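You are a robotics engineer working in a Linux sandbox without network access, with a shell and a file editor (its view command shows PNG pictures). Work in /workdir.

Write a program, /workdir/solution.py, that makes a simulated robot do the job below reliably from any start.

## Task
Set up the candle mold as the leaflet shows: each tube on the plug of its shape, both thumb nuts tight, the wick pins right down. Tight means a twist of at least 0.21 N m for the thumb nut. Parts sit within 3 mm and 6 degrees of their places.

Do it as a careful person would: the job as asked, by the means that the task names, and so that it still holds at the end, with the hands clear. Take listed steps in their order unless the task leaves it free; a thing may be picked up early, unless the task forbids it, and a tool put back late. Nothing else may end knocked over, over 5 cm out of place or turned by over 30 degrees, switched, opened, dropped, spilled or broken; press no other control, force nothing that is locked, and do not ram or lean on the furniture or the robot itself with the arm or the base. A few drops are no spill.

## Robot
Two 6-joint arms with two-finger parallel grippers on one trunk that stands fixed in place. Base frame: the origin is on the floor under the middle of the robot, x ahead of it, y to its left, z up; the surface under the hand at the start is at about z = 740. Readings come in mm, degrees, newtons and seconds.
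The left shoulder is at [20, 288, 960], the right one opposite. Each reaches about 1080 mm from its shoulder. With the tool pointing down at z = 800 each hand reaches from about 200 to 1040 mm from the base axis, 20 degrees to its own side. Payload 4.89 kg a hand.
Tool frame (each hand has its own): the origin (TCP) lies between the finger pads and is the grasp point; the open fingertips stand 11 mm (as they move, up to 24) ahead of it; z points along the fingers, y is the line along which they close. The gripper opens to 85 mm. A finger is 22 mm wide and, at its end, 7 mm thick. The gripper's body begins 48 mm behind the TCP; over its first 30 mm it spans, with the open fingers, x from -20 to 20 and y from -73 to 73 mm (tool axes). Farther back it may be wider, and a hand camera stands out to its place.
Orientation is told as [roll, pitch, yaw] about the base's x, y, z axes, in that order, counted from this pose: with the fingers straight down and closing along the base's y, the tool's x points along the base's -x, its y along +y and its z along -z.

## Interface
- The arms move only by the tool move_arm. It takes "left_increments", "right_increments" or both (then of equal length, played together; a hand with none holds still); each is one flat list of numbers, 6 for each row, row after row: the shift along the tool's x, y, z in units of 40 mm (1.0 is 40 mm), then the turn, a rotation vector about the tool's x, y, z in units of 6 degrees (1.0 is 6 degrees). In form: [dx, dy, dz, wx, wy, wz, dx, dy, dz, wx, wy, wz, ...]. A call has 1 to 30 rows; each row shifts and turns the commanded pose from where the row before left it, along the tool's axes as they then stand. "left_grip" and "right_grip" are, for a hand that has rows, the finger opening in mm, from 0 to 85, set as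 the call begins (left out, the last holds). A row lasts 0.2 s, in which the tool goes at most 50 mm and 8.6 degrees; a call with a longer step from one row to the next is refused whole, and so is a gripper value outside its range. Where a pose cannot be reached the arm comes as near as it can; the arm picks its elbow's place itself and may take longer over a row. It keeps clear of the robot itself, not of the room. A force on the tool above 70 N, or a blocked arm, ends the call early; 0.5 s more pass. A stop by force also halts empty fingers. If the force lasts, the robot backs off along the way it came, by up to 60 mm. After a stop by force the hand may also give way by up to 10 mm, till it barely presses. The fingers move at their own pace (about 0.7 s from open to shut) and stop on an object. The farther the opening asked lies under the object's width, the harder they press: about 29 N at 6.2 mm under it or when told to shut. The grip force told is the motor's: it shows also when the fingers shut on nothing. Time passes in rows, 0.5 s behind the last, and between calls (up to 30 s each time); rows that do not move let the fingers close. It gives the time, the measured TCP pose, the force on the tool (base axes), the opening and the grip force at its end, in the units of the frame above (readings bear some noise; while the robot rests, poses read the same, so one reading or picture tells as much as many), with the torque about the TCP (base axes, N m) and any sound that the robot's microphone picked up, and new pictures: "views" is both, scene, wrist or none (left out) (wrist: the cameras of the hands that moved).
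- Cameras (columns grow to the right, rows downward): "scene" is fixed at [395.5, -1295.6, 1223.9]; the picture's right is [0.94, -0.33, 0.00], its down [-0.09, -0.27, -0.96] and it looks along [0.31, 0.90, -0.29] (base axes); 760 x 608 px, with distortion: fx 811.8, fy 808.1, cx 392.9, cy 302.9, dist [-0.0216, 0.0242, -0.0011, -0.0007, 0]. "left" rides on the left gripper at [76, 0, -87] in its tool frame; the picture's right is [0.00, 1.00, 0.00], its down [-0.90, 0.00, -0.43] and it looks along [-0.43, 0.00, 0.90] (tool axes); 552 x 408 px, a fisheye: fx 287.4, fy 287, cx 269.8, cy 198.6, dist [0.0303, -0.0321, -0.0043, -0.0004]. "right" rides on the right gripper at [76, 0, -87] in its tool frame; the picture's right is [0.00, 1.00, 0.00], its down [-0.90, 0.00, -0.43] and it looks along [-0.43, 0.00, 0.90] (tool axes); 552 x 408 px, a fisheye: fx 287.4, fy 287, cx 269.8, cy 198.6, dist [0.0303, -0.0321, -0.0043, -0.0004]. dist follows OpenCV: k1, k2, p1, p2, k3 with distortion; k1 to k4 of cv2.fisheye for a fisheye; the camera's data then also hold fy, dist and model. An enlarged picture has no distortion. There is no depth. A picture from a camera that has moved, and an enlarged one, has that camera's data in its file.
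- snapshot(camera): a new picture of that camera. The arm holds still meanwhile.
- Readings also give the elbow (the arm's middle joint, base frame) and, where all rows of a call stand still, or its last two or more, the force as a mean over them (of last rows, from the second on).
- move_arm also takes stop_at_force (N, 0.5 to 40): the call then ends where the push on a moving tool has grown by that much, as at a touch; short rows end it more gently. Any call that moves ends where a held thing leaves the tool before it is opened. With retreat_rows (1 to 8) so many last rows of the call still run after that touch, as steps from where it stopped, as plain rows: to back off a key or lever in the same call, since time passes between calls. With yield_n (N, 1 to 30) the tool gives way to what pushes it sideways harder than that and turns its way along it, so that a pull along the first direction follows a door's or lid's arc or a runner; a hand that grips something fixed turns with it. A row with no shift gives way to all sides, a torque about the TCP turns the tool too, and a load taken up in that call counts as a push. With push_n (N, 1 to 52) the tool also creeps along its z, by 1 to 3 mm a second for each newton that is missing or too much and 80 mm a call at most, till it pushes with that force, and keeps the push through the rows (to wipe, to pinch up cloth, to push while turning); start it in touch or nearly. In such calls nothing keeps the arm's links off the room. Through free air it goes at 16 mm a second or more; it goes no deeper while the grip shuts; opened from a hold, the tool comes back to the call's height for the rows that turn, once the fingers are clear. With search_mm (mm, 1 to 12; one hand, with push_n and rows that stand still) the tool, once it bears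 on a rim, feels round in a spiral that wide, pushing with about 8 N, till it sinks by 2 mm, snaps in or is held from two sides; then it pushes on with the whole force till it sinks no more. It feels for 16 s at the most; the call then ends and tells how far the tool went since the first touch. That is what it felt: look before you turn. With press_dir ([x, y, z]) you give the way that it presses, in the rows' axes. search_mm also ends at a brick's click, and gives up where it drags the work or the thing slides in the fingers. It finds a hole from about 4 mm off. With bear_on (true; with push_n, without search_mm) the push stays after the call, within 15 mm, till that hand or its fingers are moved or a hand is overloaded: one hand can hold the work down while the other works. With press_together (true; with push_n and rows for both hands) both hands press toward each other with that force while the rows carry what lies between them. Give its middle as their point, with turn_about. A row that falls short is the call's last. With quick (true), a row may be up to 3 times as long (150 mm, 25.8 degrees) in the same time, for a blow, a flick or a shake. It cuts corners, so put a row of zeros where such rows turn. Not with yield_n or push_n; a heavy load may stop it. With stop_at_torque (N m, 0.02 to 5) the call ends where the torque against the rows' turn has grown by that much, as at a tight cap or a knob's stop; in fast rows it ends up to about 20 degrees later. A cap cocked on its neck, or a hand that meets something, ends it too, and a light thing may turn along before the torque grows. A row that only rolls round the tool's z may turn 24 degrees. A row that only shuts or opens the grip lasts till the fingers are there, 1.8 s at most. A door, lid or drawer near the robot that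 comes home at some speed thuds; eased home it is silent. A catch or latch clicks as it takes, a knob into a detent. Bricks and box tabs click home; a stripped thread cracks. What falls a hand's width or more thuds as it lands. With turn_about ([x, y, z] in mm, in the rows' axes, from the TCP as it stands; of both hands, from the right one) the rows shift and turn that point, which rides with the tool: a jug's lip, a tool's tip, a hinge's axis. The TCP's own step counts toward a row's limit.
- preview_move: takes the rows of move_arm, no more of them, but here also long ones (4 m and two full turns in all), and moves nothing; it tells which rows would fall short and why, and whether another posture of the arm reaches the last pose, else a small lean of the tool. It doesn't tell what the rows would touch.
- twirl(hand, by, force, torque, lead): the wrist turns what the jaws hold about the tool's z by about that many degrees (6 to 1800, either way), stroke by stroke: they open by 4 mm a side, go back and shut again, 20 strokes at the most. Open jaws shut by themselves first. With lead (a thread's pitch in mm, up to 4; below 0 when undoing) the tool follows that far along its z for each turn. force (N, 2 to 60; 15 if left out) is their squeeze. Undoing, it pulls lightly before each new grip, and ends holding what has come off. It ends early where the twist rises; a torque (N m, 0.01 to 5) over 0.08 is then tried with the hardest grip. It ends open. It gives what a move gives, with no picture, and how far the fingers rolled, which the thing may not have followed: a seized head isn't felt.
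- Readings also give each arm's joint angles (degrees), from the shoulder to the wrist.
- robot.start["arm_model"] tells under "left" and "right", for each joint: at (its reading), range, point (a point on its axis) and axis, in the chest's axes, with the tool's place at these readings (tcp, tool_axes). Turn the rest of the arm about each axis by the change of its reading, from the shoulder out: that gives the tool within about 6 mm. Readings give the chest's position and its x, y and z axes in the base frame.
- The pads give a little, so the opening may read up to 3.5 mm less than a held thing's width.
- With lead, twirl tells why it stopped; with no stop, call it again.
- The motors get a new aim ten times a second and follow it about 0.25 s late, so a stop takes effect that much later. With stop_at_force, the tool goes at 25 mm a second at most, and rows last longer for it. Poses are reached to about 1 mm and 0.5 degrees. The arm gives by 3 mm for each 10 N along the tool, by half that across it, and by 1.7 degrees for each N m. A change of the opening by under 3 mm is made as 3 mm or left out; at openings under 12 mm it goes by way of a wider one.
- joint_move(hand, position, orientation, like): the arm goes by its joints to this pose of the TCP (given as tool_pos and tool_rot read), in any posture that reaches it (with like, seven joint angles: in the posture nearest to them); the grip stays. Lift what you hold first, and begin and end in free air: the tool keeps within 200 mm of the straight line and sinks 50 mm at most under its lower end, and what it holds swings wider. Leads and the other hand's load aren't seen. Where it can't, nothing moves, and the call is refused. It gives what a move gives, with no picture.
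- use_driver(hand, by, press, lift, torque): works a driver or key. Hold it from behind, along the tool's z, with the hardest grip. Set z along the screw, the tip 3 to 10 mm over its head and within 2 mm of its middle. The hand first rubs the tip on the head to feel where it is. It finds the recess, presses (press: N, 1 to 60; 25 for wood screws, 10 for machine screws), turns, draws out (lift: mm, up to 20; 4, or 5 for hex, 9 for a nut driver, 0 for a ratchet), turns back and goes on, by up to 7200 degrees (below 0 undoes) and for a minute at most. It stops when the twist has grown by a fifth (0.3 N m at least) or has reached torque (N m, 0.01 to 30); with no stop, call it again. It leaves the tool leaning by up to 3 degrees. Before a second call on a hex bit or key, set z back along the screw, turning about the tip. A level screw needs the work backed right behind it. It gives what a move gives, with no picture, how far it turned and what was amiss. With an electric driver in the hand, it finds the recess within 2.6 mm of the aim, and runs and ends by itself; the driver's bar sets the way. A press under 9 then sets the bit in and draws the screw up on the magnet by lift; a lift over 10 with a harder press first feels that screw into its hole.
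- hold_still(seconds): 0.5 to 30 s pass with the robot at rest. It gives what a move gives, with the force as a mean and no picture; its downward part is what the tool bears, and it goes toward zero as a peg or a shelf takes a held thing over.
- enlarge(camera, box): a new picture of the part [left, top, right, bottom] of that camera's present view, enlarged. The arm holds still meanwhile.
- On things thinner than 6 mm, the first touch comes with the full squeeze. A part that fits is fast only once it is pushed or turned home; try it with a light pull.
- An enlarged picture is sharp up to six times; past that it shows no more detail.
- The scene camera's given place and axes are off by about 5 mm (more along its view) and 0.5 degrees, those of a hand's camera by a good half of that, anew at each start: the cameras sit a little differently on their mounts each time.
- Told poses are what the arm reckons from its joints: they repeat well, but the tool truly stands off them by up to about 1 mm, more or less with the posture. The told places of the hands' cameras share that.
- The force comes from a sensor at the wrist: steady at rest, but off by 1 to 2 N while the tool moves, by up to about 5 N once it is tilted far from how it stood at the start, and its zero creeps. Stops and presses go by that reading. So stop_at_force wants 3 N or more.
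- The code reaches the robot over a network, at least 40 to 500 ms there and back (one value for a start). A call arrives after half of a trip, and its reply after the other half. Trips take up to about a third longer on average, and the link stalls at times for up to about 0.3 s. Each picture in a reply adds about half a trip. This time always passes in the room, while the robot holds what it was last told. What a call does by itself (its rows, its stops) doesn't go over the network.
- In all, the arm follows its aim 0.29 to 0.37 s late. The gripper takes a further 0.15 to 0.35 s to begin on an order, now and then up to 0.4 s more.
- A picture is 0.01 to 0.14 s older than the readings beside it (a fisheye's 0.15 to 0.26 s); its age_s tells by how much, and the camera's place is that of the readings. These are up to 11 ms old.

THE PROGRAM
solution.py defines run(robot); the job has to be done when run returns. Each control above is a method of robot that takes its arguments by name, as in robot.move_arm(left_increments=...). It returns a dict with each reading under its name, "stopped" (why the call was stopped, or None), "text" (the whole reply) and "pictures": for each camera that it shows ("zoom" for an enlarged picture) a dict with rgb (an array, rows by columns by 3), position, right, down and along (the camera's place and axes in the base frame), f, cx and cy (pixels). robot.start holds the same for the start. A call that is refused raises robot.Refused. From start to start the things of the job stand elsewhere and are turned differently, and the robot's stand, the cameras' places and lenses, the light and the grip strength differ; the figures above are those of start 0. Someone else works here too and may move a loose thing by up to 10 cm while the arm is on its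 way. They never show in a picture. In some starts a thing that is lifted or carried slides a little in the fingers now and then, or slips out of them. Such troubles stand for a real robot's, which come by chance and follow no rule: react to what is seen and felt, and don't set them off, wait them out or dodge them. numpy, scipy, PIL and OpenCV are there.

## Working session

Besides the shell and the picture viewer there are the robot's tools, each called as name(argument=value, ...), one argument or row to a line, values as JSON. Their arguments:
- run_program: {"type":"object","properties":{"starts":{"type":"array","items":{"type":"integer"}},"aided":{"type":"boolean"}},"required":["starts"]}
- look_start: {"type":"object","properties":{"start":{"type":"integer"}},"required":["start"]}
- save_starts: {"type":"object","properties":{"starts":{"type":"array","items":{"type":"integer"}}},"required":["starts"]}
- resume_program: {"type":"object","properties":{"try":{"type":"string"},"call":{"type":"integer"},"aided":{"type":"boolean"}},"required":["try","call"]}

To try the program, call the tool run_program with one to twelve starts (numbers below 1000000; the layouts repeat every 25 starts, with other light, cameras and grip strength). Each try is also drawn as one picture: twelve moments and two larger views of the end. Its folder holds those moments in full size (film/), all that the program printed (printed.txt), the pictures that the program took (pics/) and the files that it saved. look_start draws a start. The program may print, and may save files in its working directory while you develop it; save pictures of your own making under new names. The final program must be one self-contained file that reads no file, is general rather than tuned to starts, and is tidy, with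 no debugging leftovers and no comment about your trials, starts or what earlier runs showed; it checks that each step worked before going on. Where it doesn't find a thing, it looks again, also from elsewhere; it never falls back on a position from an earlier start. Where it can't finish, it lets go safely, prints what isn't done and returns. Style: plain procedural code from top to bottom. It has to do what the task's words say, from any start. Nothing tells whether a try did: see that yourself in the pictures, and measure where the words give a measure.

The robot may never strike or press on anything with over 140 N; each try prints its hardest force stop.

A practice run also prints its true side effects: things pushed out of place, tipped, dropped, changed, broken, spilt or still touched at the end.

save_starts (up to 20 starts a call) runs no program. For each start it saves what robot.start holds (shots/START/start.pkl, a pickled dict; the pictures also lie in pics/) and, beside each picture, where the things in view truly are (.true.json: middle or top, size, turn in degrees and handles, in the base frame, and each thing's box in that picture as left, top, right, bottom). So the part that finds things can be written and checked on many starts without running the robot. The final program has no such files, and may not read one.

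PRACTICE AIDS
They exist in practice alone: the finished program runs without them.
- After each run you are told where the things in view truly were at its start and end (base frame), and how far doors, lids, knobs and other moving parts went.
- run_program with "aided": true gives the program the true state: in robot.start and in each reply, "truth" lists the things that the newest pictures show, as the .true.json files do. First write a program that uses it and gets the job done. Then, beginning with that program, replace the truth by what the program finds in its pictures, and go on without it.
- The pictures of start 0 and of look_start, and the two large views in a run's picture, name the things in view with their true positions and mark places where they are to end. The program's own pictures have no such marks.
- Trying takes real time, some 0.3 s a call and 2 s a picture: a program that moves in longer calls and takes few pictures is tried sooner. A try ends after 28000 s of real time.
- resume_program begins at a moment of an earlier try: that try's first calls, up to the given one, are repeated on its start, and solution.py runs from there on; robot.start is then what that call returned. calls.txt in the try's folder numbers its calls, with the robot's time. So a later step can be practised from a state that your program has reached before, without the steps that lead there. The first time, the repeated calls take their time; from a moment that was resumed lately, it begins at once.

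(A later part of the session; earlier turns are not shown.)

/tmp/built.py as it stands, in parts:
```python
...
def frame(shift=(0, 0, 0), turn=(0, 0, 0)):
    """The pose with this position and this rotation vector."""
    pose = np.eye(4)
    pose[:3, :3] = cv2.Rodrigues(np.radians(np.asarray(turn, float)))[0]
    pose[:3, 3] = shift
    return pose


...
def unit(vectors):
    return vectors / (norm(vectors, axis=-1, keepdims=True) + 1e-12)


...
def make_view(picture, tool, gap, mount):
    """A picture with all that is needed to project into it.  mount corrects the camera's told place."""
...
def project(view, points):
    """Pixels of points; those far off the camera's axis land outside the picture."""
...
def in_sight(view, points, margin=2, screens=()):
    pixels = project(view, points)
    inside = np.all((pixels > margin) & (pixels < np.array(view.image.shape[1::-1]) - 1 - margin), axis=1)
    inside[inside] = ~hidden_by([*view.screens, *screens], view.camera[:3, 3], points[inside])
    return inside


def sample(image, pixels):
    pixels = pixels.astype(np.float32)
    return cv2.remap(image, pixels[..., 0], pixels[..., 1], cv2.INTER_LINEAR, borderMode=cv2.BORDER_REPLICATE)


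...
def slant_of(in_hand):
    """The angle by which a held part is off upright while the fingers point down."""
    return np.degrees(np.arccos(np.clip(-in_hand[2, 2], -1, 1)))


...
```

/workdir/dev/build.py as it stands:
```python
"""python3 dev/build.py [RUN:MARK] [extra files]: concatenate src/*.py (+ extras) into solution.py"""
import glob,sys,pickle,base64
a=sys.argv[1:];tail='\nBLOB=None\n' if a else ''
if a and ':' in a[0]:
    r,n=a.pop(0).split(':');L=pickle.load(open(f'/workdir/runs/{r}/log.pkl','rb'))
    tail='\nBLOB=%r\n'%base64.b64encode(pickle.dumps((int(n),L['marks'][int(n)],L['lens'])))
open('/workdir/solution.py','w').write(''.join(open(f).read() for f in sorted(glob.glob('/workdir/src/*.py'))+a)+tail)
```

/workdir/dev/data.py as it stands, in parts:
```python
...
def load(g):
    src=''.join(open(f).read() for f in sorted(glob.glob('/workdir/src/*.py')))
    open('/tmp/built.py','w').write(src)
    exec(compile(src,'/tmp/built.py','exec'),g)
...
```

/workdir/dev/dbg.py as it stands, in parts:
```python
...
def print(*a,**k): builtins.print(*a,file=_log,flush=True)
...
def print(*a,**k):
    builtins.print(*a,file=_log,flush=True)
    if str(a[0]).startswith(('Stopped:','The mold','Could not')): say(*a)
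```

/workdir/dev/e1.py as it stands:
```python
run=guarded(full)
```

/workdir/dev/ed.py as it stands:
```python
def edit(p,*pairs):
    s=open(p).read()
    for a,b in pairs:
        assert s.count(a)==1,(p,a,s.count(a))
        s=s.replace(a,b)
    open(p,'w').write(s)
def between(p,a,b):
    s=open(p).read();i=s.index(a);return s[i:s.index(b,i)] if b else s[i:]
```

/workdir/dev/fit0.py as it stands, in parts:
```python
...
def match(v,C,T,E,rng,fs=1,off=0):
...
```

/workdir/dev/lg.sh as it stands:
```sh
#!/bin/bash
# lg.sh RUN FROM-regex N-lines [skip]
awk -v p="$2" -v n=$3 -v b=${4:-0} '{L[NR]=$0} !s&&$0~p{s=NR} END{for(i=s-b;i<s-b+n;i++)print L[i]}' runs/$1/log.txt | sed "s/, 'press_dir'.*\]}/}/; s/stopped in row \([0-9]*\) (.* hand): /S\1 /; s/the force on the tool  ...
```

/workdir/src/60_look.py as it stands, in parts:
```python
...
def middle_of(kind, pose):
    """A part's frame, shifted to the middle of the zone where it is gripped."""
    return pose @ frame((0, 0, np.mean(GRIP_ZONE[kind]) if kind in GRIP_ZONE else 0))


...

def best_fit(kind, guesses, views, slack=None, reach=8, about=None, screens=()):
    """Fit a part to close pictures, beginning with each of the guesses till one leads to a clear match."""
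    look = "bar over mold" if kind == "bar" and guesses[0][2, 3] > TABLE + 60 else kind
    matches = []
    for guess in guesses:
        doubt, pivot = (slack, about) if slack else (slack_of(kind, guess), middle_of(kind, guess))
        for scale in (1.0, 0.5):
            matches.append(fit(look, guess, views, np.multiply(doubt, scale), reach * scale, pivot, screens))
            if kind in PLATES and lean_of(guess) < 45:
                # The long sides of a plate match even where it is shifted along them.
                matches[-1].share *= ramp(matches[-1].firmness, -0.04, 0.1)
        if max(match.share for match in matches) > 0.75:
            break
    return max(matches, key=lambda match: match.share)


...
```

View /workdir/v/s.jpg

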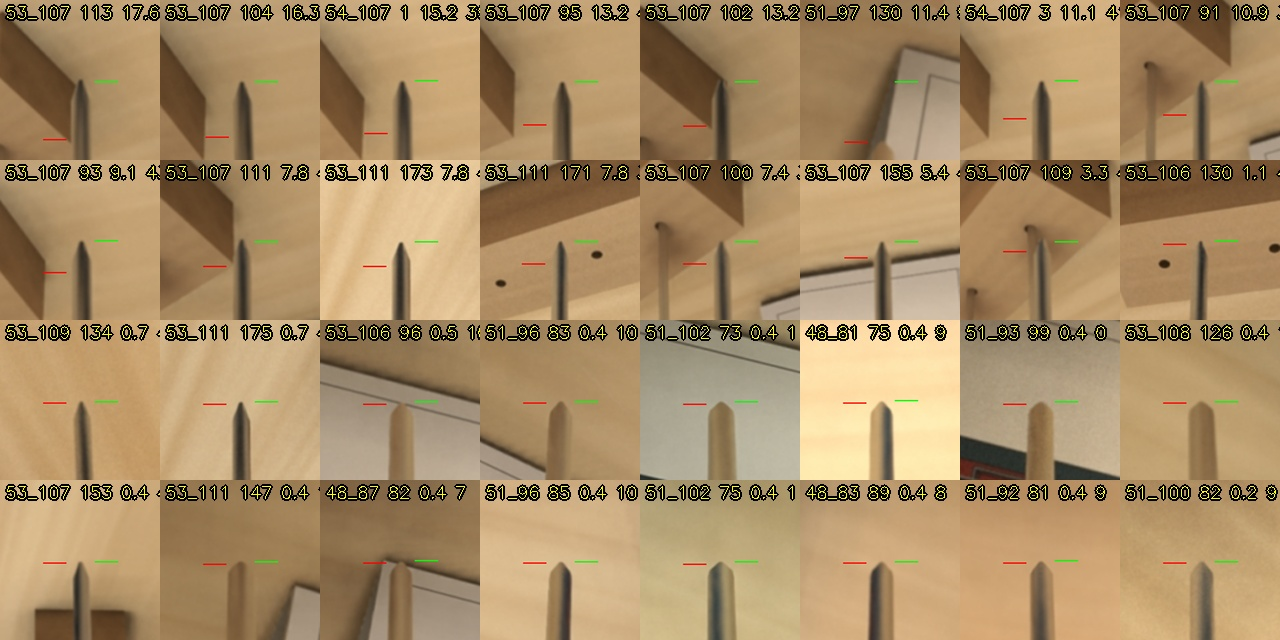

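```bash
cd /workdir && cp -r src /tmp/src_055 && python3 - <<'EOF'
import sys;sys.path.insert(0,'dev')
from ed import *
edit('src/60_look.py',('''def best_fit(kind, guesses''','''def to_point(view, pose):
    """A held pin's pose, swung about its head as far as the picture shows that its rod goes on.

    Seen from the side, the shading of the rod tapers like the point and may be mistaken for it.
    """
    head = frame(middle_of("pin", pose)[:3, 3])
    aside = np.cross(pose[:3, 2], unit((pose - view.camera)[:3, 3]))
    if norm(aside) < 0.5:
        return pose
    swings = np.array([head @ frame(turn=unit(aside) * angle) @ inv(head) @ pose for angle in np.arange(0, 16, 0.1)])
    points = swings[:, :3, 3]
    strips = sample(view.image, project(view, points[:, None] + np.outer((-2.5, 2.5, -0.7, 0, 0.7), unit(aside))))
    ridge = np.sum((strips[:, 2:] - strips[:, :1]) * (strips[:, 2:] - strips[:, 1:2]), axis=2).max(axis=1)
    on_rod = (ridge > 35 ** 2) & in_sight(view, points)
    return swings[np.cumsum(on_rod - 0.7).argmax()]


def best_fit(kind, guesses'''),
('''    return max(matches, key=lambda match: match.share)
''','''    match = max(matches, key=lambda match: match.share)
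    if kind == "whole pin":
        match.pose = to_point(views[0], match.pose)
    return match
'''))
EOF
cat > dev/t_tip5.py <<'EOF'
import sys,time;sys.path.insert(0,'dev')
from draw import *
items=pickle.load(open('/tmp/tipitems.pkl','rb'));res=[]
for r,i,(p,tool,gap,mount),pose,g in items:
    p=dict(p);p['rgb']=cv2.imdecode(p['rgb'],1);v=make_view(p,tool,gap,mount)
    res.append((round(slant_of(inv(tool)@pose)),round(norm(np.cross(pose[:3, 2], unit((pose - v.camera)[:3, 3]))),2),round(norm((to_point(v,pose)-pose)[:3,3]),1)))
print(sorted(set((a,float(b),float(c)) for a,b,c in res if a>12 or c>0)))
EOF
python3 dev/t_tip5.py; grep -n "== mark" runs/053_start107/log.txt | tail -12; grep -n "== mark" runs/053_start105/log.txt | tail -5; grep -n "== mark" runs/053_start110/log.txt | tail -8
```

```text
[(16, 0.48, 0.0), (17, 0.48, 0.0), (17, 0.5, 0.0), (17, 0.5, 0.2), (36, 0.68, 10.9), (38, 0.7, 7.4), (39, 0.7, 13.2), (39, 0.71, 7.8), (39, 0.71, 15.2), (40, 0.69, 0.0), (40, 0.7, 0.0), (41, 0.71, 3.3), (41, 0.71, 7.8), (41, 0.72, 0.0), (41, 0.72, 7.8), (41, 0.72, 11.1), (41, 0.72, 16.3), (42, 0.7, 0.2), (42, 0.71, 0.0), (42, 0.72, 0.0), (42, 0.72, 17.6), (42, 0.73, 0.0), (42, 0.73, 5.4), (43, 0.71, 0.0), (43, 0.73, 0.0), (43, 0.73, 0.2), (43, 0.73, 0.4), (43, 0.73, 0.7), (43, 0.73, 9.1), (44, 0.72, 1.1), (44, 0.74, 0.2), (44, 0.74, 0.7), (45, 0.75, 0.2), (47, 0.76, 13.2), (86, 0.49, 0.0), (87, 0.68, 0.0), (87, 0.72, 0.0), (87, 0.95, 0.0), (100, 0.72, 0.0), (117, 0.73, 0.0)]
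416:== mark 617 pin t=1452 real=1768
438:== mark 645 pin t=1521 real=1865
443:== mark 656 pin t=1541 real=1881
468:== mark 693 pin t=1644 real=1988
476:== mark 708 pin t=1680 real=2012
494:== mark 749 pin t=1792 real=2106
502:== mark 763 pin t=1819 real=2124
510:== mark 787 pin t=1900 real=2185
517:== mark 797 pin t=1926 real=2201
524:== mark 808 pin t=1955 real=2220
562:== mark 867 pin t=2136 real=2409
584:== mark 896 pin t=2206 real=2507
207:== mark 433 nut t=1037 real=908
214:== mark 443 nut t=1058 real=925
221:== mark 453 nut t=1080 real=944
228:== mark 463 nut t=1100 real=961
235:== mark 473 nut t=1121 real=978
198:== mark 461 nut t=1197 real=1132
201:== mark 477 nut t=1244 real=1179
204:== mark 493 nut t=1294 real=1234
207:== mark 509 nut t=1341 real=1282
210:== mark 525 nut t=1389 real=1329
213:== mark 541 nut t=1436 real=1375
216:== mark 557 nut t=1486 real=1422
219:== mark 573 nut t=1532 real=1461
```

```bash
cd /workdir && grep -n "== mark\|TROUBLE" runs/053_start107/log.txt | sed -n 22,50p | cut -c1-110; python3 dev/build.py 053_start107:438 dev/dbg.py dev/e1.py
```

```text
379:  TROUBLE t1303 n560 the wick pin did not go down
380:== mark 563 pin t=1309 real=1592
384:  TROUBLE t1324 n571 the wick pin's point did not meet the bar
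385:== mark 574 pin t=1329 real=1616
415:  TROUBLE t1447 n614 the wick pin did not go down
416:== mark 617 pin t=1452 real=1768
437:  TROUBLE t1515 n642 the wick pin did not go down
438:== mark 645 pin t=1521 real=1865
442:  TROUBLE t1536 n653 the wick pin's point did not meet the bar
443:== mark 656 pin t=1541 real=1881
468:== mark 693 pin t=1644 real=1988
474:  TROUBLE t1676 n705 DROP pin near
476:== mark 708 pin t=1680 real=2012
494:== mark 749 pin t=1792 real=2106
500:  TROUBLE t1815 n760 DROP pin near
502:== mark 763 pin t=1819 real=2124
509:  TROUBLE t1895 n785 the fingers did not close on the wick pin
510:== mark 787 pin t=1900 real=2185
516:  TROUBLE t1921 n795 the fingers did not close on the wick pin
517:== mark 797 pin t=1926 real=2201
523:  TROUBLE t1950 n806 the fingers did not close on the wick pin
524:== mark 808 pin t=1955 real=2220
561:  TROUBLE t2127 n864 the wick pin did not go down
562:== mark 867 pin t=2136 real=2409
583:  TROUBLE t2201 n893 the wick pin did not go down
584:== mark 896 pin t=2206 real=2507
```

resume_program(
  try="053_start107",
  call=438,
)

```text
start 107: the program ran to its end; ended at 1119 s after 74 calls; force stops 0; side effects: none; picture: runs/055_start107/film.png
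truly, at the start (base frame, mm): mold base middle [766.0, -48.0, 805.0], turned -103.0 degrees; mold seal middle [906.0, -397.0, 762.0], turned 6.0 degrees; round mold tube middle [900.0, 217.0, 777.0], turned 104.0 degrees; hexagonal mold tube middle [803.0, 156.0, 777.0], turned 87.0 degrees; square mold tube middle [952.0, 77.0, 777.0], turned 122.0 degrees; clamp bar middle [878.0, -597.0, 746.0], turned 131.0 degrees; wick pin middle [905.0, -206.0, 802.0], turned -74.0 degrees; wick pin middle [916.0, -256.0, 802.0], turned -74.0 degrees; wick pin middle [931.0, -302.0, 802.0], turned -74.0 degrees; thumb nut middle [666.0, -278.0, 748.0], turned -67.0 degrees; thumb nut middle [783.0, -316.0, 748.0], turned 96.0 degrees; pin block middle [918.0, -255.0, 758.0], turned -74.0 degrees; parts rest middle [909.0, -428.0, 747.0], turned 6.0 degrees
truly, at the end (base frame, mm): mold base middle [766.0, -48.0, 805.0], turned -103.0 degrees; mold seal middle [766.0, -48.0, 764.0], turned 77.0 degrees; round mold tube middle [750.0, -117.0, 801.0], turned 46.0 degrees; hexagonal mold tube middle [767.0, -49.0, 801.0], turned 17.0 degrees; square mold tube middle [782.0, 19.0, 801.0], turned 77.0 degrees; clamp bar middle [766.0, -48.0, 845.0], turned -103.0 degrees; wick pin middle [781.0, 21.0, 814.0], turned -57.0 degrees; wick pin middle [766.0, -48.0, 814.0], turned -57.0 degrees; wick pin middle [751.0, -116.0, 814.0], turned 32.0 degrees; thumb nut middle [794.0, 74.0, 859.0], turned -112.0 degrees; thumb nut middle [738.0, -170.0, 859.0], turned 140.0 degrees
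The mold is set up.
```

```bash
cd /workdir && python3 dev/build.py 053_start105:383 dev/dbg.py dev/e1.py
```

```text
(no output)
```

resume_program(
  try="053_start105",
  call=383,
)

```text
start 105: the program ran to its end; ended at 1473 s after 274 calls; force stops 0; side effects: none; picture: runs/056_start105/film.png
truly, at the start (base frame, mm): mold base middle [654.0, -173.0, 805.0], turned -177.0 degrees; mold seal middle [820.0, -462.0, 762.0], turned -4.0 degrees; round mold tube middle [767.0, 177.0, 777.0], turned 130.0 degrees; hexagonal mold tube middle [720.0, 21.0, 777.0], turned -93.0 degrees; square mold tube middle [822.0, -52.0, 777.0], turned -114.0 degrees; clamp bar middle [815.0, -539.0, 760.0], turned -4.0 degrees; wick pin middle [891.0, -136.0, 802.0], turned -79.0 degrees; wick pin middle [898.0, -187.0, 802.0], turned -79.0 degrees; wick pin middle [909.0, -235.0, 802.0], turned -79.0 degrees; thumb nut middle [684.0, -390.0, 748.0], turned -175.0 degrees; thumb nut middle [716.0, -333.0, 748.0], turned -80.0 degrees
truly, at the end (base frame, mm): mold base middle [654.0, -173.0, 805.0], turned -177.0 degrees; mold seal middle [654.0, -173.0, 764.0], turned 3.0 degrees; round mold tube middle [584.0, -176.0, 801.0], turned 102.0 degrees; hexagonal mold tube middle [654.0, -172.0, 801.0], turned -117.0 degrees; square mold tube middle [724.0, -170.0, 801.0], turned 93.0 degrees; clamp bar middle [654.0, -173.0, 845.0], turned 2.0 degrees; wick pin middle [653.0, -172.0, 814.0], turned -77.0 degrees; wick pin middle [723.0, -169.0, 814.0], turned -77.0 degrees; wick pin middle [584.0, -176.0, 814.0], turned -61.0 degrees; thumb nut middle [779.0, -167.0, 859.0], turned 52.0 degrees; thumb nut middle [529.0, -179.0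, 859.0], turned -86.0 degrees
lay nut | lay nut | The mold is set up.
```

```bash
cd /workdir && python3 dev/build.py 053_start110:407 dev/dbg.py dev/e1.py
```

```text
(no output)
```

resume_program(
  try="053_start110",
  call=407,
)

```text
start 110: the program ran to its end; ended at 1587 s after 302 calls; force stops 0; side effects: mould nut0 was dropped, not set down; mould rou was dropped, not set down; mould squ was dropped, not set down; picture: runs/057_start110/film.png
truly, at the start (base frame, mm): mold base middle [758.0, -62.0, 805.0], turned -79.0 degrees; mold seal middle [803.0, -377.0, 762.0], turned 177.0 degrees; round mold tube middle [775.0, 290.0, 777.0], turned -72.0 degrees; hexagonal mold tube middle [744.0, 164.0, 777.0], turned -25.0 degrees; square mold tube middle [870.0, 139.0, 777.0], turned 100.0 degrees; clamp bar middle [906.0, -541.0, 755.0], turned -23.0 degrees; wick pin middle [932.0, -155.0, 802.0], turned -107.0 degrees; wick pin middle [915.0, -204.0, 802.0], turned -107.0 degrees; wick pin middle [903.0, -251.0, 802.0], turned -107.0 degrees; thumb nut middle [721.0, -273.0, 748.0], turned -108.0 degrees; thumb nut middle [777.0, -288.0, 748.0], turned -166.0 degrees; parts rest middle [774.0, -417.0, 747.0], turned -18.0 degrees; pin block middle [917.0, -204.0, 758.0], turned -107.0 degrees
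truly, at the end (base frame, mm): mold base middle [758.0, -62.0, 805.0], turned -79.0 degrees; mold seal middle [758.0, -62.0, 764.0], turned -79.0 degrees; round mold tube middle [744.0, 6.0, 801.0], turned -67.0 degrees; hexagonal mold tube middle [758.0, -62.0, 801.0], turned -139.0 degrees; square mold tube middle [771.0, -130.0, 801.0], turned 11.0 degrees; clamp bar middle [759.0, -63.0, 845.0], turned 101.0 degrees; wick pin middle [772.0, -131.0, 814.0], turned -111.0 degrees; wick pin middle [758.0, -62.0, 814.0], turned -95.0 degrees; wick pin middle [745.0, 7.0, 814.0], turned -80.0 degrees; thumb nut middle [734.0, 60.0, 859.0], turned -157.0 degrees; thumb nut middle [782.0, -185.0, 859.0], turned 82.0 degrees
t1051 thumb nut is not where it was seen | The mold is set up.
```

```bash
cd /workdir && python3 dev/build.py dev/dbg.py dev/e1.py
```

```text
(no output)
```

run_program(
  starts=[112,113,114,115,116,117,118,119,120,121,122,123],
)

```text
start 112: the program ran to its end; ended at 996 s after 444 calls; force stops 0; side effects: none; picture: runs/058_start112/film.png
truly, at the start (base frame, mm): mold base middle [668.0, -107.0, 805.0], turned -145.0 degrees; mold seal middle [925.0, -373.0, 762.0], turned 7.0 degrees; round mold tube middle [833.0, 259.0, 777.0], turned -163.0 degrees; hexagonal mold tube middle [728.0, 137.0, 777.0], turned -64.0 degrees; square mold tube middle [861.0, 28.0, 777.0], turned 90.0 degrees; clamp bar middle [814.0, -556.0, 746.0], turned 172.0 degrees; wick pin middle [914.0, -91.0, 802.0], turned -81.0 degrees; wick pin middle [920.0, -142.0, 802.0], turned -81.0 degrees; wick pin middle [930.0, -190.0, 802.0], turned -81.0 degrees; thumb nut middle [727.0, -279.0, 748.0], turned 25.0 degrees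; thumb nut middle [880.0, -264.0, 748.0], turned -73.0 degrees; parts rest middle [865.0, -402.0, 747.0], turned 1.0 degrees; pin block middle [922.0, -142.0, 758.0], turned -81.0 degrees
truly, at the end (base frame, mm): mold base middle [668.0, -107.0, 805.0], turned -145.0 degrees; mold seal middle [668.0, -107.0, 764.0], turned 35.0 degrees; round mold tube middle [611.0, -148.0, 801.0], turned -170.0 degrees; hexagonal mold tube middle [668.0, -107.0, 801.0], turned -85.0 degrees; square mold tube middle [725.0, -68.0, 801.0], turned 124.0 degrees; clamp bar middle [668.0, -107.0, 845.0], turned -145.0 degrees; wick pin middle [668.0, -108.0, 814.0], turned -76.0 degrees; wick pin middle [725.0, -68.0, 814.0], turned -91.0 degrees; wick pin middle [610.0, -148.0, 814.0], turned -60.0 degrees; thumb nut middle [566.0, -179.0, 859.0], turned 4.0 degrees; thumb nut middle [771.0, -36.0, 859.0], turned -113.0 degrees
t186 round tube is not where it was seen | The mold is set up.

start 113: the program ran to its end; ended at 843 s after 435 calls; force stops 0; side effects: none; picture: runs/058_start113/film.png
truly, at the start (base frame, mm): mold base middle [684.0, -67.0, 805.0], turned 149.0 degrees; mold seal middle [860.0, -371.0, 762.0], turned -171.0 degrees; round mold tube middle [738.0, 217.0, 777.0], turned 179.0 degrees; hexagonal mold tube middle [850.0, 124.0, 777.0], turned 0.0 degrees; square mold tube middle [896.0, 230.0, 777.0], turned -78.0 degrees; clamp bar middle [810.0, -520.0, 746.0], turned 2.0 degrees; wick pin middle [969.0, -174.0, 802.0], turned -113.0 degrees; wick pin middle [946.0, -220.0, 802.0], turned -113.0 degrees; wick pin middle [929.0, -265.0, 802.0], turned -113.0 degrees; thumb nut middle [653.0, -246.0, 748.0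], turned 32.0 degrees; thumb nut middle [784.0, -266.0, 748.0], turned -179.0 degrees
truly, at the end (base frame, mm): mold base middle [684.0, -67.0, 805.0], turned 149.0 degrees; mold seal middle [683.0, -67.0, 764.0], turned 149.0 degrees; round mold tube middle [744.0, -102.0, 801.0], turned 149.0 degrees; hexagonal mold tube middle [684.0, -67.0, 801.0], turned -31.0 degrees; square mold tube middle [624.0, -30.0, 801.0], turned -121.0 degrees; clamp bar middle [685.0, -67.0, 845.0], turned -31.0 degrees; wick pin middle [744.0, -103.0, 814.0], turned -116.0 degrees; wick pin middle [684.0, -67.0, 814.0], turned -84.0 degrees; wick pin middle [624.0, -30.0, 814.0], turned -99.0 degrees; thumb nut middle [791.0, -131.0, 859.0], turned -34.0 degrees; thumb nut middle [577.0, -2.0, 859.0], turned -151.0 degrees
The mold is set up.

start 114: the program ran to its end; ended at 917 s after 450 calls; force stops 0; side effects: none; picture: runs/058_start114/film.png
truly, at the start (base frame, mm): mold base middle [681.0, 103.0, 805.0], turned 90.0 degrees; mold seal middle [702.0, -156.0, 748.0], turned -167.0 degrees; round mold tube middle [901.0, 249.0, 777.0], turned -131.0 degrees; hexagonal mold tube middle [814.0, 152.0, 777.0], turned 65.0 degrees; square mold tube middle [948.0, 135.0, 777.0], turned -165.0 degrees; clamp bar middle [782.0, -386.0, 760.0], turned 167.0 degrees; wick pin middle [913.0, -124.0, 802.0], turned -87.0 degrees; wick pin middle [913.0, -175.0, 802.0], turned -87.0 degrees; wick pin middle [918.0, -224.0, 802.0], turned -87.0 degrees; thumb nut middle [769.0, -249.0, 748.0], turned -91.0 degrees; thumb nut middle [833.0, -246.0, 748.0], turned -97.0 degrees; parts rest middle [813.0, -371.0, 747.0], turned 18.0 degrees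; pin block middle [915.0, -175.0, 758.0], turned -87.0 degrees
truly, at the end (base frame, mm): mold base middle [681.0, 103.0, 805.0], turned 90.0 degrees; mold seal middle [681.0, 103.0, 764.0], turned -90.0 degrees; round mold tube middle [681.0, 173.0, 801.0], turned -176.0 degrees; hexagonal mold tube middle [681.0, 103.0, 801.0], turned -30.0 degrees; square mold tube middle [681.0, 34.0, 801.0], turned 90.0 degrees; clamp bar middle [681.0, 103.0, 845.0], turned -90.0 degrees; wick pin middle [681.0, 103.0, 814.0], turned -72.0 degrees; wick pin middle [681.0, 173.0, 814.0], turned -57.0 degrees; wick pin middle [680.0, 34.0, 814.0], turned -57.0 degrees; thumb nut middle [681.0, -22.0, 859.0], turned -75.0 degrees; thumb nut middle [681.0, 228.0, 859.0], turned -119.0 degrees
The mold is set up.

start 115: the program ran to its end; ended at 1007 s after 542 calls; force stops 0; side effects: none; picture: runs/058_start115/film.png
truly, at the start (base frame, mm): mold base middle [799.0, -15.0, 805.0], turned -6.0 degrees; mold seal middle [924.0, -380.0, 762.0], turned -6.0 degrees; round mold tube middle [805.0, 234.0, 777.0], turned -96.0 degrees; hexagonal mold tube middle [724.0, 149.0, 777.0], turned -71.0 degrees; square mold tube middle [884.0, 127.0, 777.0], turned -166.0 degrees; clamp bar middle [812.0, -493.0, 746.0], turned 14.0 degrees; wick pin middle [931.0, -160.0, 802.0], turned -109.0 degrees; wick pin middle [913.0, -208.0, 802.0], turned -109.0 degrees; wick pin middle [899.0, -255.0, 802.0], turned -109.0 degrees; thumb nut middle [706.0, -197.0, 748.0], turned 143.0 degrees; thumb nut middle [785.0, -168.0, 748.0], turned 6.0 degrees
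truly, at the end (base frame, mm): mold base middle [799.0, -15.0, 805.0], turned -5.0 degrees; mold seal middle [800.0, -14.0, 764.0], turned -5.0 degrees; round mold tube middle [730.0, -8.0, 801.0], turned -115.0 degrees; hexagonal mold tube middle [800.0, -14.0, 801.0], turned -66.0 degrees; square mold tube middle [869.0, -21.0, 801.0], turned 175.0 degrees; clamp bar middle [799.0, -14.0, 845.0], turned -5.0 degrees; wick pin middle [799.0, -14.0, 814.0], turned -99.0 degrees; wick pin middle [869.0, -21.0, 814.0], turned -84.0 degrees; wick pin middle [730.0, -7.0, 814.0], turned -84.0 degrees; thumb nut middle [924.0, -26.0, 859.0], turned 51.0 degrees; thumb nut middle [675.0, -3.0, 859.0], turned 79.0 degrees
t315 fingers did not close on clamp bar | The mold is set up.

start 116: the program ran to its end; ended at 1022 s after 480 calls; force stops 0; side effects: none; picture: runs/058_start116/film.png
truly, at the start (base frame, mm): mold base middle [696.0, -73.0, 805.0], turned 179.0 degrees; mold seal middle [738.0, -226.0, 748.0], turned 167.0 degrees; round mold tube middle [922.0, 229.0, 777.0], turned 20.0 degrees; hexagonal mold tube middle [801.0, 134.0, 777.0], turned 151.0 degrees; square mold tube middle [937.0, 123.0, 777.0], turned -169.0 degrees; clamp bar middle [858.0, -537.0, 760.0], turned 13.0 degrees; wick pin middle [927.0, -215.0, 802.0], turned -75.0 degrees; wick pin middle [938.0, -265.0, 802.0], turned -75.0 degrees; wick pin middle [953.0, -312.0, 802.0], turned -75.0 degrees; thumb nut middle [716.0, -319.0, 748.0], turned 100.0 degrees; thumb nut middle [814.0, -325.0, 748.0], turned 101.0 degrees
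truly, at the end (base frame, mm): mold base middle [696.0, -73.0, 805.0], turned 179.0 degrees; mold seal middle [697.0, -74.0, 764.0], turned 179.0 degrees; round mold tube middle [766.0, -75.0, 801.0], turned 73.0 degrees; hexagonal mold tube middle [697.0, -74.0, 801.0], turned 179.0 degrees; square mold tube middle [627.0, -72.0, 801.0], turned 179.0 degrees; clamp bar middle [696.0, -73.0, 845.0], turned -1.0 degrees; wick pin middle [766.0, -74.0, 814.0], turned -62.0 degrees; wick pin middle [696.0, -73.0, 814.0], turned -60.0 degrees; wick pin middle [626.0, -71.0, 814.0], turned -61.0 degrees; thumb nut middle [571.0, -71.0, 859.0], turned 130.0 degrees; thumb nut middle [821.0, -76.0, 859.0], turned 31.0 degrees
t183 round tube did not come up | lay round | lay round | The mold is set up.

start 117: the program ran to its end; ended at 820 s after 434 calls; force stops 0; side effects: none; picture: runs/058_start117/film.png
truly, at the start (base frame, mm): mold base middle [686.0, -100.0, 805.0], turned -64.0 degrees; mold seal middle [854.0, -398.0, 762.0], turned 5.0 degrees; round mold tube middle [851.0, 268.0, 777.0], turned -88.0 degrees; hexagonal mold tube middle [911.0, 118.0, 777.0], turned -65.0 degrees; square mold tube middle [873.0, 6.0, 777.0], turned -13.0 degrees; clamp bar middle [838.0, -526.0, 754.0], turned -150.0 degrees; wick pin middle [940.0, -155.0, 802.0], turned -91.0 degrees; wick pin middle [937.0, -206.0, 802.0], turned -91.0 degrees; wick pin middle [937.0, -255.0, 802.0], turned -91.0 degrees; thumb nut middle [742.0, -307.0, 748.0], turned 114.0 degrees; thumb nut middle [821.0, -295.0, 748.0], turned -127.0 degrees; parts rest middle [857.0, -430.0, 747.0], turned 5.0 degrees
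truly, at the end (base frame, mm): mold base middle [686.0, -100.0, 805.0], turned -64.0 degrees; mold seal middle [687.0, -100.0, 764.0], turned -64.0 degrees; round mold tube middle [656.0, -38.0, 801.0], turned -122.0 degrees; hexagonal mold tube middle [687.0, -100.0, 801.0], turned -123.0 degrees; square mold tube middle [718.0, -163.0, 801.0], turned -64.0 degrees; clamp bar middle [686.0, -101.0, 845.0], turned 116.0 degrees; wick pin middle [686.0, -100.0, 814.0], turned -109.0 degrees; wick pin middle [718.0, -163.0, 814.0], turned -117.0 degrees; wick pin middle [655.0, -38.0, 814.0], turned -80.0 degrees; thumb nut middle [631.0, 12.0, 859.0], turned 177.0 degrees; thumb nut middle [742.0, -212.0, 859.0], turned 168.0 degrees
The mold is set up.

start 118: the program ran to its end; ended at 883 s after 435 calls; force stops 0; side effects: none; picture: runs/058_start118/film.png
truly, at the start (base frame, mm): mold base middle [687.0, -103.0, 805.0], turned -165.0 degrees; mold seal middle [672.0, -373.0, 757.0], turned 17.0 degrees; round mold tube middle [768.0, 210.0, 777.0], turned 5.0 degrees; hexagonal mold tube middle [687.0, 72.0, 777.0], turned 131.0 degrees; square mold tube middle [797.0, 83.0, 777.0], turned 20.0 degrees; clamp bar middle [787.0, -504.0, 746.0], turned -180.0 degrees; wick pin middle [905.0, -170.0, 802.0], turned -88.0 degrees; wick pin middle [904.0, -221.0, 802.0], turned -88.0 degrees; wick pin middle [908.0, -270.0, 802.0], turned -88.0 degrees; thumb nut middle [745.0, -301.0, 748.0], turned -87.0 degrees; thumb nut middle [790.0, -248.0, 748.0], turned -63.0 degrees; parts rest middle [846.0, -416.0, 747.0], turned 3.0 degrees
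truly, at the end (base frame, mm): mold base middle [687.0, -103.0, 805.0], turned -165.0 degrees; mold seal middle [687.0, -103.0, 764.0], turned 15.0 degrees; round mold tube middle [619.0, -121.0, 801.0], turned -26.0 degrees; hexagonal mold tube middle [687.0, -103.0, 801.0], turned 135.0 degrees; square mold tube middle [754.0, -85.0, 801.0], turned 15.0 degrees; clamp bar middle [686.0, -103.0, 845.0], turned -165.0 degrees; wick pin middle [754.0, -85.0, 814.0], turned -88.0 degrees; wick pin middle [686.0, -103.0, 814.0], turned -73.0 degrees; wick pin middle [619.0, -121.0, 814.0], turned -73.0 degrees; thumb nut middle [808.0, -70.0, 859.0], turned -145.0 degrees; thumb nut middle [566.0, -135.0, 859.0], turned -47.0 degrees
The mold is set up.

start 119: the program ran to its end; ended at 867 s after 456 calls; force stops 0; side effects: none; picture: runs/058_start119/film.png
truly, at the start (base frame, mm): mold base middle [642.0, -23.0, 805.0], turned -96.0 degrees; mold seal middle [774.0, -335.0, 762.0], turned -173.0 degrees; round mold tube middle [860.0, 265.0, 777.0], turned -124.0 degrees; hexagonal mold tube middle [764.0, 209.0, 777.0], turned 105.0 degrees; square mold tube middle [868.0, 177.0, 777.0], turned 63.0 degrees; clamp bar middle [759.0, -417.0, 760.0], turned 8.0 degrees; wick pin middle [789.0, 8.0, 802.0], turned -83.0 degrees; wick pin middle [793.0, -43.0, 802.0], turned -83.0 degrees; wick pin middle [801.0, -92.0, 802.0], turned -83.0 degrees; thumb nut middle [637.0, -214.0, 748.0], turned -109.0 degrees; thumb nut middle [791.0, -207.0, 748.0], turned -65.0 degrees; pin block middle [794.0, -43.0, 758.0], turned -83.0 degrees
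truly, at the end (base frame, mm): mold base middle [642.0, -23.0, 805.0], turned -96.0 degrees; mold seal middle [642.0, -23.0, 764.0], turned -96.0 degrees; round mold tube middle [650.0, 47.0, 801.0], turned -145.0 degrees; hexagonal mold tube middle [642.0, -23.0, 801.0], turned 24.0 degrees; square mold tube middle [635.0, -92.0, 801.0], turned -6.0 degrees; clamp bar middle [642.0, -23.0, 845.0], turned 84.0 degrees; wick pin middle [635.0, -92.0, 814.0], turned -104.0 degrees; wick pin middle [649.0, 47.0, 814.0], turned -74.0 degrees; wick pin middle [642.0, -23.0, 814.0], turned -74.0 degrees; thumb nut middle [655.0, 102.0, 859.0], turned 168.0 degrees; thumb nut middle [630.0, -147.0, 859.0], turned -81.0 degrees
t337 thumb nut did not come up | The mold is set up.

start 120: the program ran to its end; ended at 918 s after 488 calls; force stops 0; side effects: none; picture: runs/058_start120/film.png
truly, at the start (base frame, mm): mold base middle [770.0, -127.0, 805.0], turned -78.0 degrees; mold seal middle [819.0, -432.0, 760.0], turned -175.0 degrees; round mold tube middle [700.0, 231.0, 777.0], turned 30.0 degrees; hexagonal mold tube middle [676.0, 75.0, 777.0], turned 11.0 degrees; square mold tube middle [829.0, 112.0, 777.0], turned 138.0 degrees; clamp bar middle [942.0, -525.0, 760.0], turned 4.0 degrees; wick pin middle [925.0, -226.0, 802.0], turned -90.0 degrees; wick pin middle [922.0, -277.0, 802.0], turned -90.0 degrees; wick pin middle [924.0, -326.0, 802.0], turned -90.0 degrees; thumb nut middle [794.0, -390.0, 748.0], turned -159.0 degrees; thumb nut middle [706.0, -342.0, 748.0], turned -111.0 degrees; pin block middle [924.0, -277.0, 758.0], turned -90.0 degrees
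truly, at the end (base frame, mm): mold base middle [770.0, -127.0, 805.0], turned -78.0 degrees; mold seal middle [771.0, -127.0, 764.0], turned 102.0 degrees; round mold tube middle [786.0, -195.0, 801.0], turned -33.0 degrees; hexagonal mold tube middle [770.0, -127.0, 801.0], turned 102.0 degrees; square mold tube middle [755.0, -59.0, 801.0], turned 102.0 degrees; clamp bar middle [771.0, -127.0, 845.0], turned -78.0 degrees; wick pin middle [785.0, -195.0, 814.0], turned -78.0 degrees; wick pin middle [770.0, -127.0, 814.0], turned -79.0 degrees; wick pin middle [755.0, -59.0, 814.0], turned -108.0 degrees; thumb nut middle [797.0, -249.0, 859.0], turned 127.0 degrees; thumb nut middle [743.0, -5.0, 859.0], turned -73.0 degrees
t185 seal did not go down | The mold is set up.

start 121: the program ran to its end; ended at 927 s after 437 calls; force stops 0; side effects: none; picture: runs/058_start121/film.png
truly, at the start (base frame, mm): mold base middle [664.0, -44.0, 805.0], turned -151.0 degrees; mold seal middle [941.0, -280.0, 762.0], turned -9.0 degrees; round mold tube middle [892.0, 312.0, 777.0], turned 47.0 degrees; hexagonal mold tube middle [712.0, 161.0, 777.0], turned -54.0 degrees; square mold tube middle [840.0, 167.0, 777.0], turned -99.0 degrees; clamp bar middle [753.0, -458.0, 746.0], turned -43.0 degrees; wick pin middle [874.0, -14.0, 802.0], turned -87.0 degrees; wick pin middle [875.0, -66.0, 802.0], turned -87.0 degrees; wick pin middle [879.0, -114.0, 802.0], turned -87.0 degrees; thumb nut middle [641.0, -212.0, 748.0], turned 7.0 degrees; thumb nut middle [857.0, -180.0, 748.0], turned -164.0 degrees
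truly, at the end (base frame, mm): mold base middle [664.0, -44.0, 805.0], turned -151.0 degrees; mold seal middle [664.0, -44.0, 764.0], turned 29.0 degrees; round mold tube middle [603.0, -77.0, 801.0], turned 31.0 degrees; hexagonal mold tube middle [664.0, -44.0, 801.0], turned -31.0 degrees; square mold tube middle [725.0, -10.0, 801.0], turned -61.0 degrees; clamp bar middle [664.0, -44.0, 845.0], turned 29.0 degrees; wick pin middle [602.0, -78.0, 814.0], turned -104.0 degrees; wick pin middle [664.0, -44.0, 814.0], turned -74.0 degrees; wick pin middle [725.0, -10.0, 814.0], turned -73.0 degrees; thumb nut middle [555.0, -105.0, 859.0], turned 21.0 degrees; thumb nut middle [773.0, 17.0, 859.0], turned -138.0 degrees
The mold is set up.

start 122: the program ran to its end; ended at 820 s after 419 calls; force stops 0; side effects: none; picture: runs/058_start122/film.png
truly, at the start (base frame, mm): mold base middle [702.0, -152.0, 805.0], turned 11.0 degrees; mold seal middle [746.0, -460.0, 762.0], turned 18.0 degrees; round mold tube middle [776.0, 293.0, 777.0], turned -77.0 degrees; hexagonal mold tube middle [913.0, -36.0, 777.0], turned 13.0 degrees; square mold tube middle [910.0, 179.0, 777.0], turned 156.0 degrees; clamp bar middle [751.0, -593.0, 753.0], turned -140.0 degrees; wick pin middle [952.0, -236.0, 802.0], turned -99.0 degrees; wick pin middle [942.0, -286.0, 802.0], turned -99.0 degrees; wick pin middle [936.0, -335.0, 802.0], turned -99.0 degrees; thumb nut middle [721.0, -342.0, 748.0], turned 30.0 degrees; thumb nut middle [715.0, -278.0, 748.0], turned -89.0 degrees; parts rest middle [756.0, -490.0, 747.0], turned 18.0 degrees
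truly, at the end (base frame, mm): mold base middle [702.0, -152.0, 805.0], turned 10.0 degrees; mold seal middle [702.0, -151.0, 764.0], turned 10.0 degrees; round mold tube middle [633.0, -165.0, 801.0], turned -111.0 degrees; hexagonal mold tube middle [702.0, -151.0, 801.0], turned 11.0 degrees; square mold tube middle [771.0, -139.0, 801.0], turned -170.0 degrees; clamp bar middle [702.0, -152.0, 845.0], turned -169.0 degrees; wick pin middle [770.0, -139.0, 814.0], turned -103.0 degrees; wick pin middle [633.0, -164.0, 814.0], turned -90.0 degrees; wick pin middle [702.0, -152.0, 814.0], turned -90.0 degrees; thumb nut middle [825.0, -129.0, 859.0], turned -28.0 degrees; thumb nut middle [579.0, -174.0, 859.0], turned -78.0 degrees
The mold is set up.

start 123: the program ran to its end; ended at 1048 s after 448 calls; force stops 0; side effects: none; picture: runs/058_start123/film.png
truly, at the start (base frame, mm): mold base middle [663.0, 40.0, 805.0], turned 88.0 degrees; mold seal middle [697.0, -227.0, 759.0], turned 150.0 degrees; round mold tube middle [675.0, 310.0, 777.0], turned -110.0 degrees; hexagonal mold tube middle [829.0, 110.0, 777.0], turned 81.0 degrees; square mold tube middle [932.0, 171.0, 777.0], turned -59.0 degrees; clamp bar middle [751.0, -523.0, 746.0], turned -106.0 degrees; wick pin middle [888.0, -32.0, 802.0], turned -72.0 degrees; wick pin middle [902.0, -81.0, 802.0], turned -72.0 degrees; wick pin middle [919.0, -127.0, 802.0], turned -72.0 degrees; thumb nut middle [738.0, -193.0, 748.0], turned -104.0 degrees; thumb nut middle [820.0, -213.0, 748.0], turned -104.0 degrees; parts rest middle [802.0, -332.0, 747.0], turned -14.0 degrees; pin block middle [903.0, -81.0, 758.0], turned -72.0 degrees
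truly, at the end (base frame, mm): mold base middle [663.0, 40.0, 805.0], turned 88.0 degrees; mold seal middle [663.0, 40.0, 764.0], turned 88.0 degrees; round mold tube middle [661.0, -30.0, 801.0], turned -157.0 degrees; hexagonal mold tube middle [663.0, 39.0, 801.0], turned 148.0 degrees; square mold tube middle [666.0, 109.0, 801.0], turned 178.0 degrees; clamp bar middle [663.0, 39.0, 845.0], turned 88.0 degrees; wick pin middle [660.0, -31.0, 814.0], turned -59.0 degrees; wick pin middle [665.0, 109.0, 814.0], turned -58.0 degrees; wick pin middle [663.0, 39.0, 814.0], turned -58.0 degrees; thumb nut middle [667.0, 165.0, 859.0], turned 174.0 degrees; thumb nut middle [659.0, -85.0, 859.0], turned -50.0 degrees
t233 hexagonal tube is not where it was s | The mold is set up.
```

```bash
cd /workdir && cat > dev/twists.py <<'EOF'
import sys,glob,re
for r in sorted(glob.glob(f'runs/{sys.argv[1]}_*')):
    out=[];idle=0;pk=0;on=False
    for l in open(r+'/log.txt'):
        m=re.match(r'  idle (\S+)',l)
        if m: idle=float(m[1])
        m=re.match(r'  swing .*?\[(.*?)\]',l)
        if m: pk=max(pk,float(m[1].split(',')[2])-idle)
        if 'TIGHTENED' in l: out.append(f'{pk:.2f}');pk=0
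    print(r[5:],out)
EOF
python3 dev/twists.py 058; dev/lg.sh 058_start120 'TROUBLE' 40 32 | cut -c1-200; dev/lg.sh 058_start115 'TROUBLE' 16 8 | cut -c1-200
```

```text
058_start112 ['0.33', '0.36', '0.40']
058_start113 ['0.35', '0.28', '0.31']
058_start114 ['0.26', '0.38', '0.35']
058_start115 ['0.30', '0.25', '0.34']
058_start116 ['0.33', '0.40', '0.35']
058_start117 ['0.50', '0.33', '0.40']
058_start118 ['0.27', '0.33', '0.27']
058_start119 ['0.26', '0.35', '0.31']
058_start120 ['0.34', '0.33', '0.38']
058_start121 ['0.33', '0.35', '0.28']
058_start122 ['0.27', '0.29', '0.28']
058_start123 ['0.32', '0.44', '0.32']
 hover [0.16 -0.01 138.65 -0.15 -0.25 -179.87]
 t136 right {'saf': 5} [774.7, -148.5, 892.3] F [-0.1, -0.1, -1.4] M [-0.02, -0.01, 0.0] gap 56.0 41.3 S2 
 t141 right {'push_n': 4} [775.4, -148.4, 877.5] F [-1.1, 0.0, -1.0] M [-0.01, -0.05, 0.1] gap 58.0 41.0 
 fit#185 seal pics[20] share 0.83 [770.8 -127.03 859. 0.01 -0.2 102.24] d [-0.05 0.38 2.47 0.2 0.07 0.06]
 in hand [21.93 0.12 18.42 179.81 0.4 0.06] gap 58.0 41.0
 trued [-0.16 -0.58 118.63 0.04 0.02 -179.91]
 t144 right {'saf': 5} [774.4, -148.0, 866.0] F [-0.3, -0.4, -1.0] M [0.02, -0.03, 0.02] gap 58.0 40.4 S3 
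 t150 right {'push_n': 4} [774.7, -148.4, 856.5] F [0.4, -2.7, -1.2] M [0.06, -0.02, 0.1] gap 58.0 40.9 
 fit#188 seal pics[21] share 0.82 [770.3 -127.19 838.16 0.02 -0.29 102.12] d [-0.2 -0.15 0.16 -0.08 -0.09 -0.02]
 in hand [21.73 0.27 18.26 179.72 0.49 0.08] gap 58.0 40.9
 trued [0.37 -0.04 98.75 -0.14 0.03 -179.73]
 t152 right {'saf': 5} [774.8, -148.3, 856.9] F [-0.8, -0.5, -1.8] M [-0.12, -0.09, 0.07] gap 58.0 41.0 S1 
 t158 right {'push_n': 4} [774.6, -148.3, 844.4] F [0.5, -2.3, -1.1] M [-0.01, -0.09, 0.11] gap 58.0 40.8 
 fit#189 seal pics[22] share 0.82 [769.99 -127.12 825.88 -0.04 0.34 102.19] d [0.24 0.2 0.09 0.03 -0.07 -0.03]
 in hand [21.96 0.07 18.18 179.76 0.56 0.11] gap 58.0 40.8
 trued [0.11 -0.47 86.6 -0.11 0.06 -179.96]
 t160 right {'saf': 5} [774.9, -148.3, 841.7] F [-1.9, -1.0, -2.6] M [-0.18, -0.1, 0.21] gap 58.0 41.0 S2 
 t166 right {'push_n': 4} [775.4, -148.4, 831.5] F [-1.6, -4.8, 1.4] M [0.26, 0.07, 0.38] gap 58.0 41.1 
 fit#191 seal pics[23] share 0.81 [770.93 -126.94 813.2 0.18 -0.89 102.31] d [-0.08 -0.24 -0.16 0.22 -0.23 0.03]
 in hand [21.89 0.31 18.34 179.98 0.79 0.08] gap 58.0 41.1
 trued [0.33 -0.04 75.13 0.11 0.13 -179.93]
 t168 right {'saf': 5} [774.7, -148.2, 831.1] F [-1.2, -0.8, -2.8] M [-0.18, 0.0, 0.19] gap 58.0 40.6 S2 
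 t174 right {'push_n': 4} [774.6, -148.4, 821.9] F [-1.6, -2.8, 0.6] M [0.21, 0.03, 0.34] gap 58.0 40.9 
 fit#193 seal pics[24] share 0.79 [770.05 -126.92 803.5 -0.1 -0.28 102.03] d [0.36 0.22 0.28 -0.28 -0.4 0.12]
 in hand [22.25 0.08 18.05 179.7 1.18 -0.04] gap 58.0 40.9
 trued [0.07 -0.2 64.1 -0.27 0.03 -179.91]
 t176 right {'saf': 5} [774.8, -148.0, 815.3] F [-1.9, -1.4, -3.2] M [-0.22, -0.07, 0.25] gap 58.0 41.1 S2 
 t182 right {'push_n': 4} [775.4, -148.3, 807.6] F [-1.9, -2.7, 0.0] M [0.11, 0.06, 0.31] gap 58.0 41.1 
 fit#196 seal pics[25] share 0.78 [770.94 -126.64 789.21 -0.16 -0.46 102.3 ] d [0.18 -0.24 0.04 -0.06 -0.28 -0.03]
 in hand [22.43 0.32 18. 179.64 1.46 -0.01] gap 58.0 41.1
 trued [-0.4 -0.22 50.16 -0.02 -0.05 179.85]
 t185 right {'saf': 5} [774.8, -148.0, 800.8] F [-2.3, -1.8, -3.1] M [-0.21, -0.13, 0.31] gap 58.0 40.1 S2 
 TROUBLE t185 n77 the seal did not go down
 t186 right {'saf': 6} [774.6, -148.0, 811.2] F [-1.4, -2.0, 0.7] M [0.18, 0.01, 0.24] gap 58.0 40.5 S3 
 t189 right {'right_grip': 70.0} [774.4, -148.0, 793.8] F [-0.3, -0.3, 1.1] M [0.05, -0.04, 0.03] gap 70.5 0.0 
== mark 83 seal t=194 real=317
seal grip -1.1 right 58.0 [770.04 -126.37 789.95 -179.94 0.06 -78. ]
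 fit#201 seal pics[26] share 0.75 [770.6 -127.31 756.66 -0.11 -0.12 102.11] d [-1.08 -0.32 -18.59 -0.05 -0.06 0.11]
 t215 right {'right_grip': 0.0} [770.3, -127.2, 775.2] F [-2.1, -0.9, 10.0] M [0.0, 0.24, 0.0] gap 58.0 40.5 
 t216 right {'saf': 10} [770.3, -127.2, 775.2] F [-0.1, -0.1, 1.9] M [0.02, 0.01, -0.05] gap 58.0 40.0 S1 
 touch [70.2 -0.45 23.81 -0.19 -0.16 -0.13]
 t293 left {'left_grip': 62.0} [866.9, -22.9, 831.3] F [0.1, 0.1, 0.5] M [-0.02, 0.03, 0.02] gap 62.3 0.0 
 fit#242 square pics[37] share 0.87 [868.28 -23.47 764.39 -0.02 -0.12 -5.58] d [-0.12 -0.34 0.24 -0.08 -0.1 -0.07]
== mark 139 bar t=294 real=447
bar grip 3.0 right 24.0 [812.06 -492.54 766.18 -179.89 0.34 -166.08]
 fit#243 bar pics[38] share 0.93 [811.89 -493.24 739.91 -0.08 -0.08 13.96] d [-0.49 -0.59 0.11 0.03 0.25 0.04]
 t314 right {'saf': 5} [812.0, -492.8, 776.8] F [0.1, 0.1, 1.0] M [0.0, 0.07, 0.02] gap 36.5 0.1 S4 
 t315 right {'right_grip': 36.0} [812.0, -492.8, 776.8] F [-0.2, 0.1, 0.1] M [0.0, 0.0, 0.01] gap 36.5 0.2 
 TROUBLE t315 n146 the fingers did not close on the clamp bar
== mark 148 bar t=320 real=470
bar grip 5.5 right 24.0 [831.25 -488.39 766.32 -179.92 0.08 -166.04]
 fit#245 bar pics[39, 40] share 0.72 [812.29 -493.16 740.87 -0.55 -0.3 13.97] d [0.41 -0.01 0.96 -0.47 -0.21 0.01]
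 t337 right {'right_grip': 0.0} [831.5, -488.0, 767.2] F [0.5, 0.7, -0.4] M [-0.09, 0.04, 0.01] gap 23.9 24.4 
 fit#285 bar pics[41] share 0.95 [811.34 -494.05 899.77 -0.94 -0.26 13.85] d [-0.03 -0.37 -1.15 -0.34 0.04 0.15]
 in hand [20.03 -0.37 27.53 179.66 -0.04 179.85] gap 23.9 25.2
 fit#287 base pics[42] share 0.82 [799.18 -14.67 740. 0.01 0.01 -5.63] d [0.24 1.75 -0. 0.01 0.01 -0.11]
```

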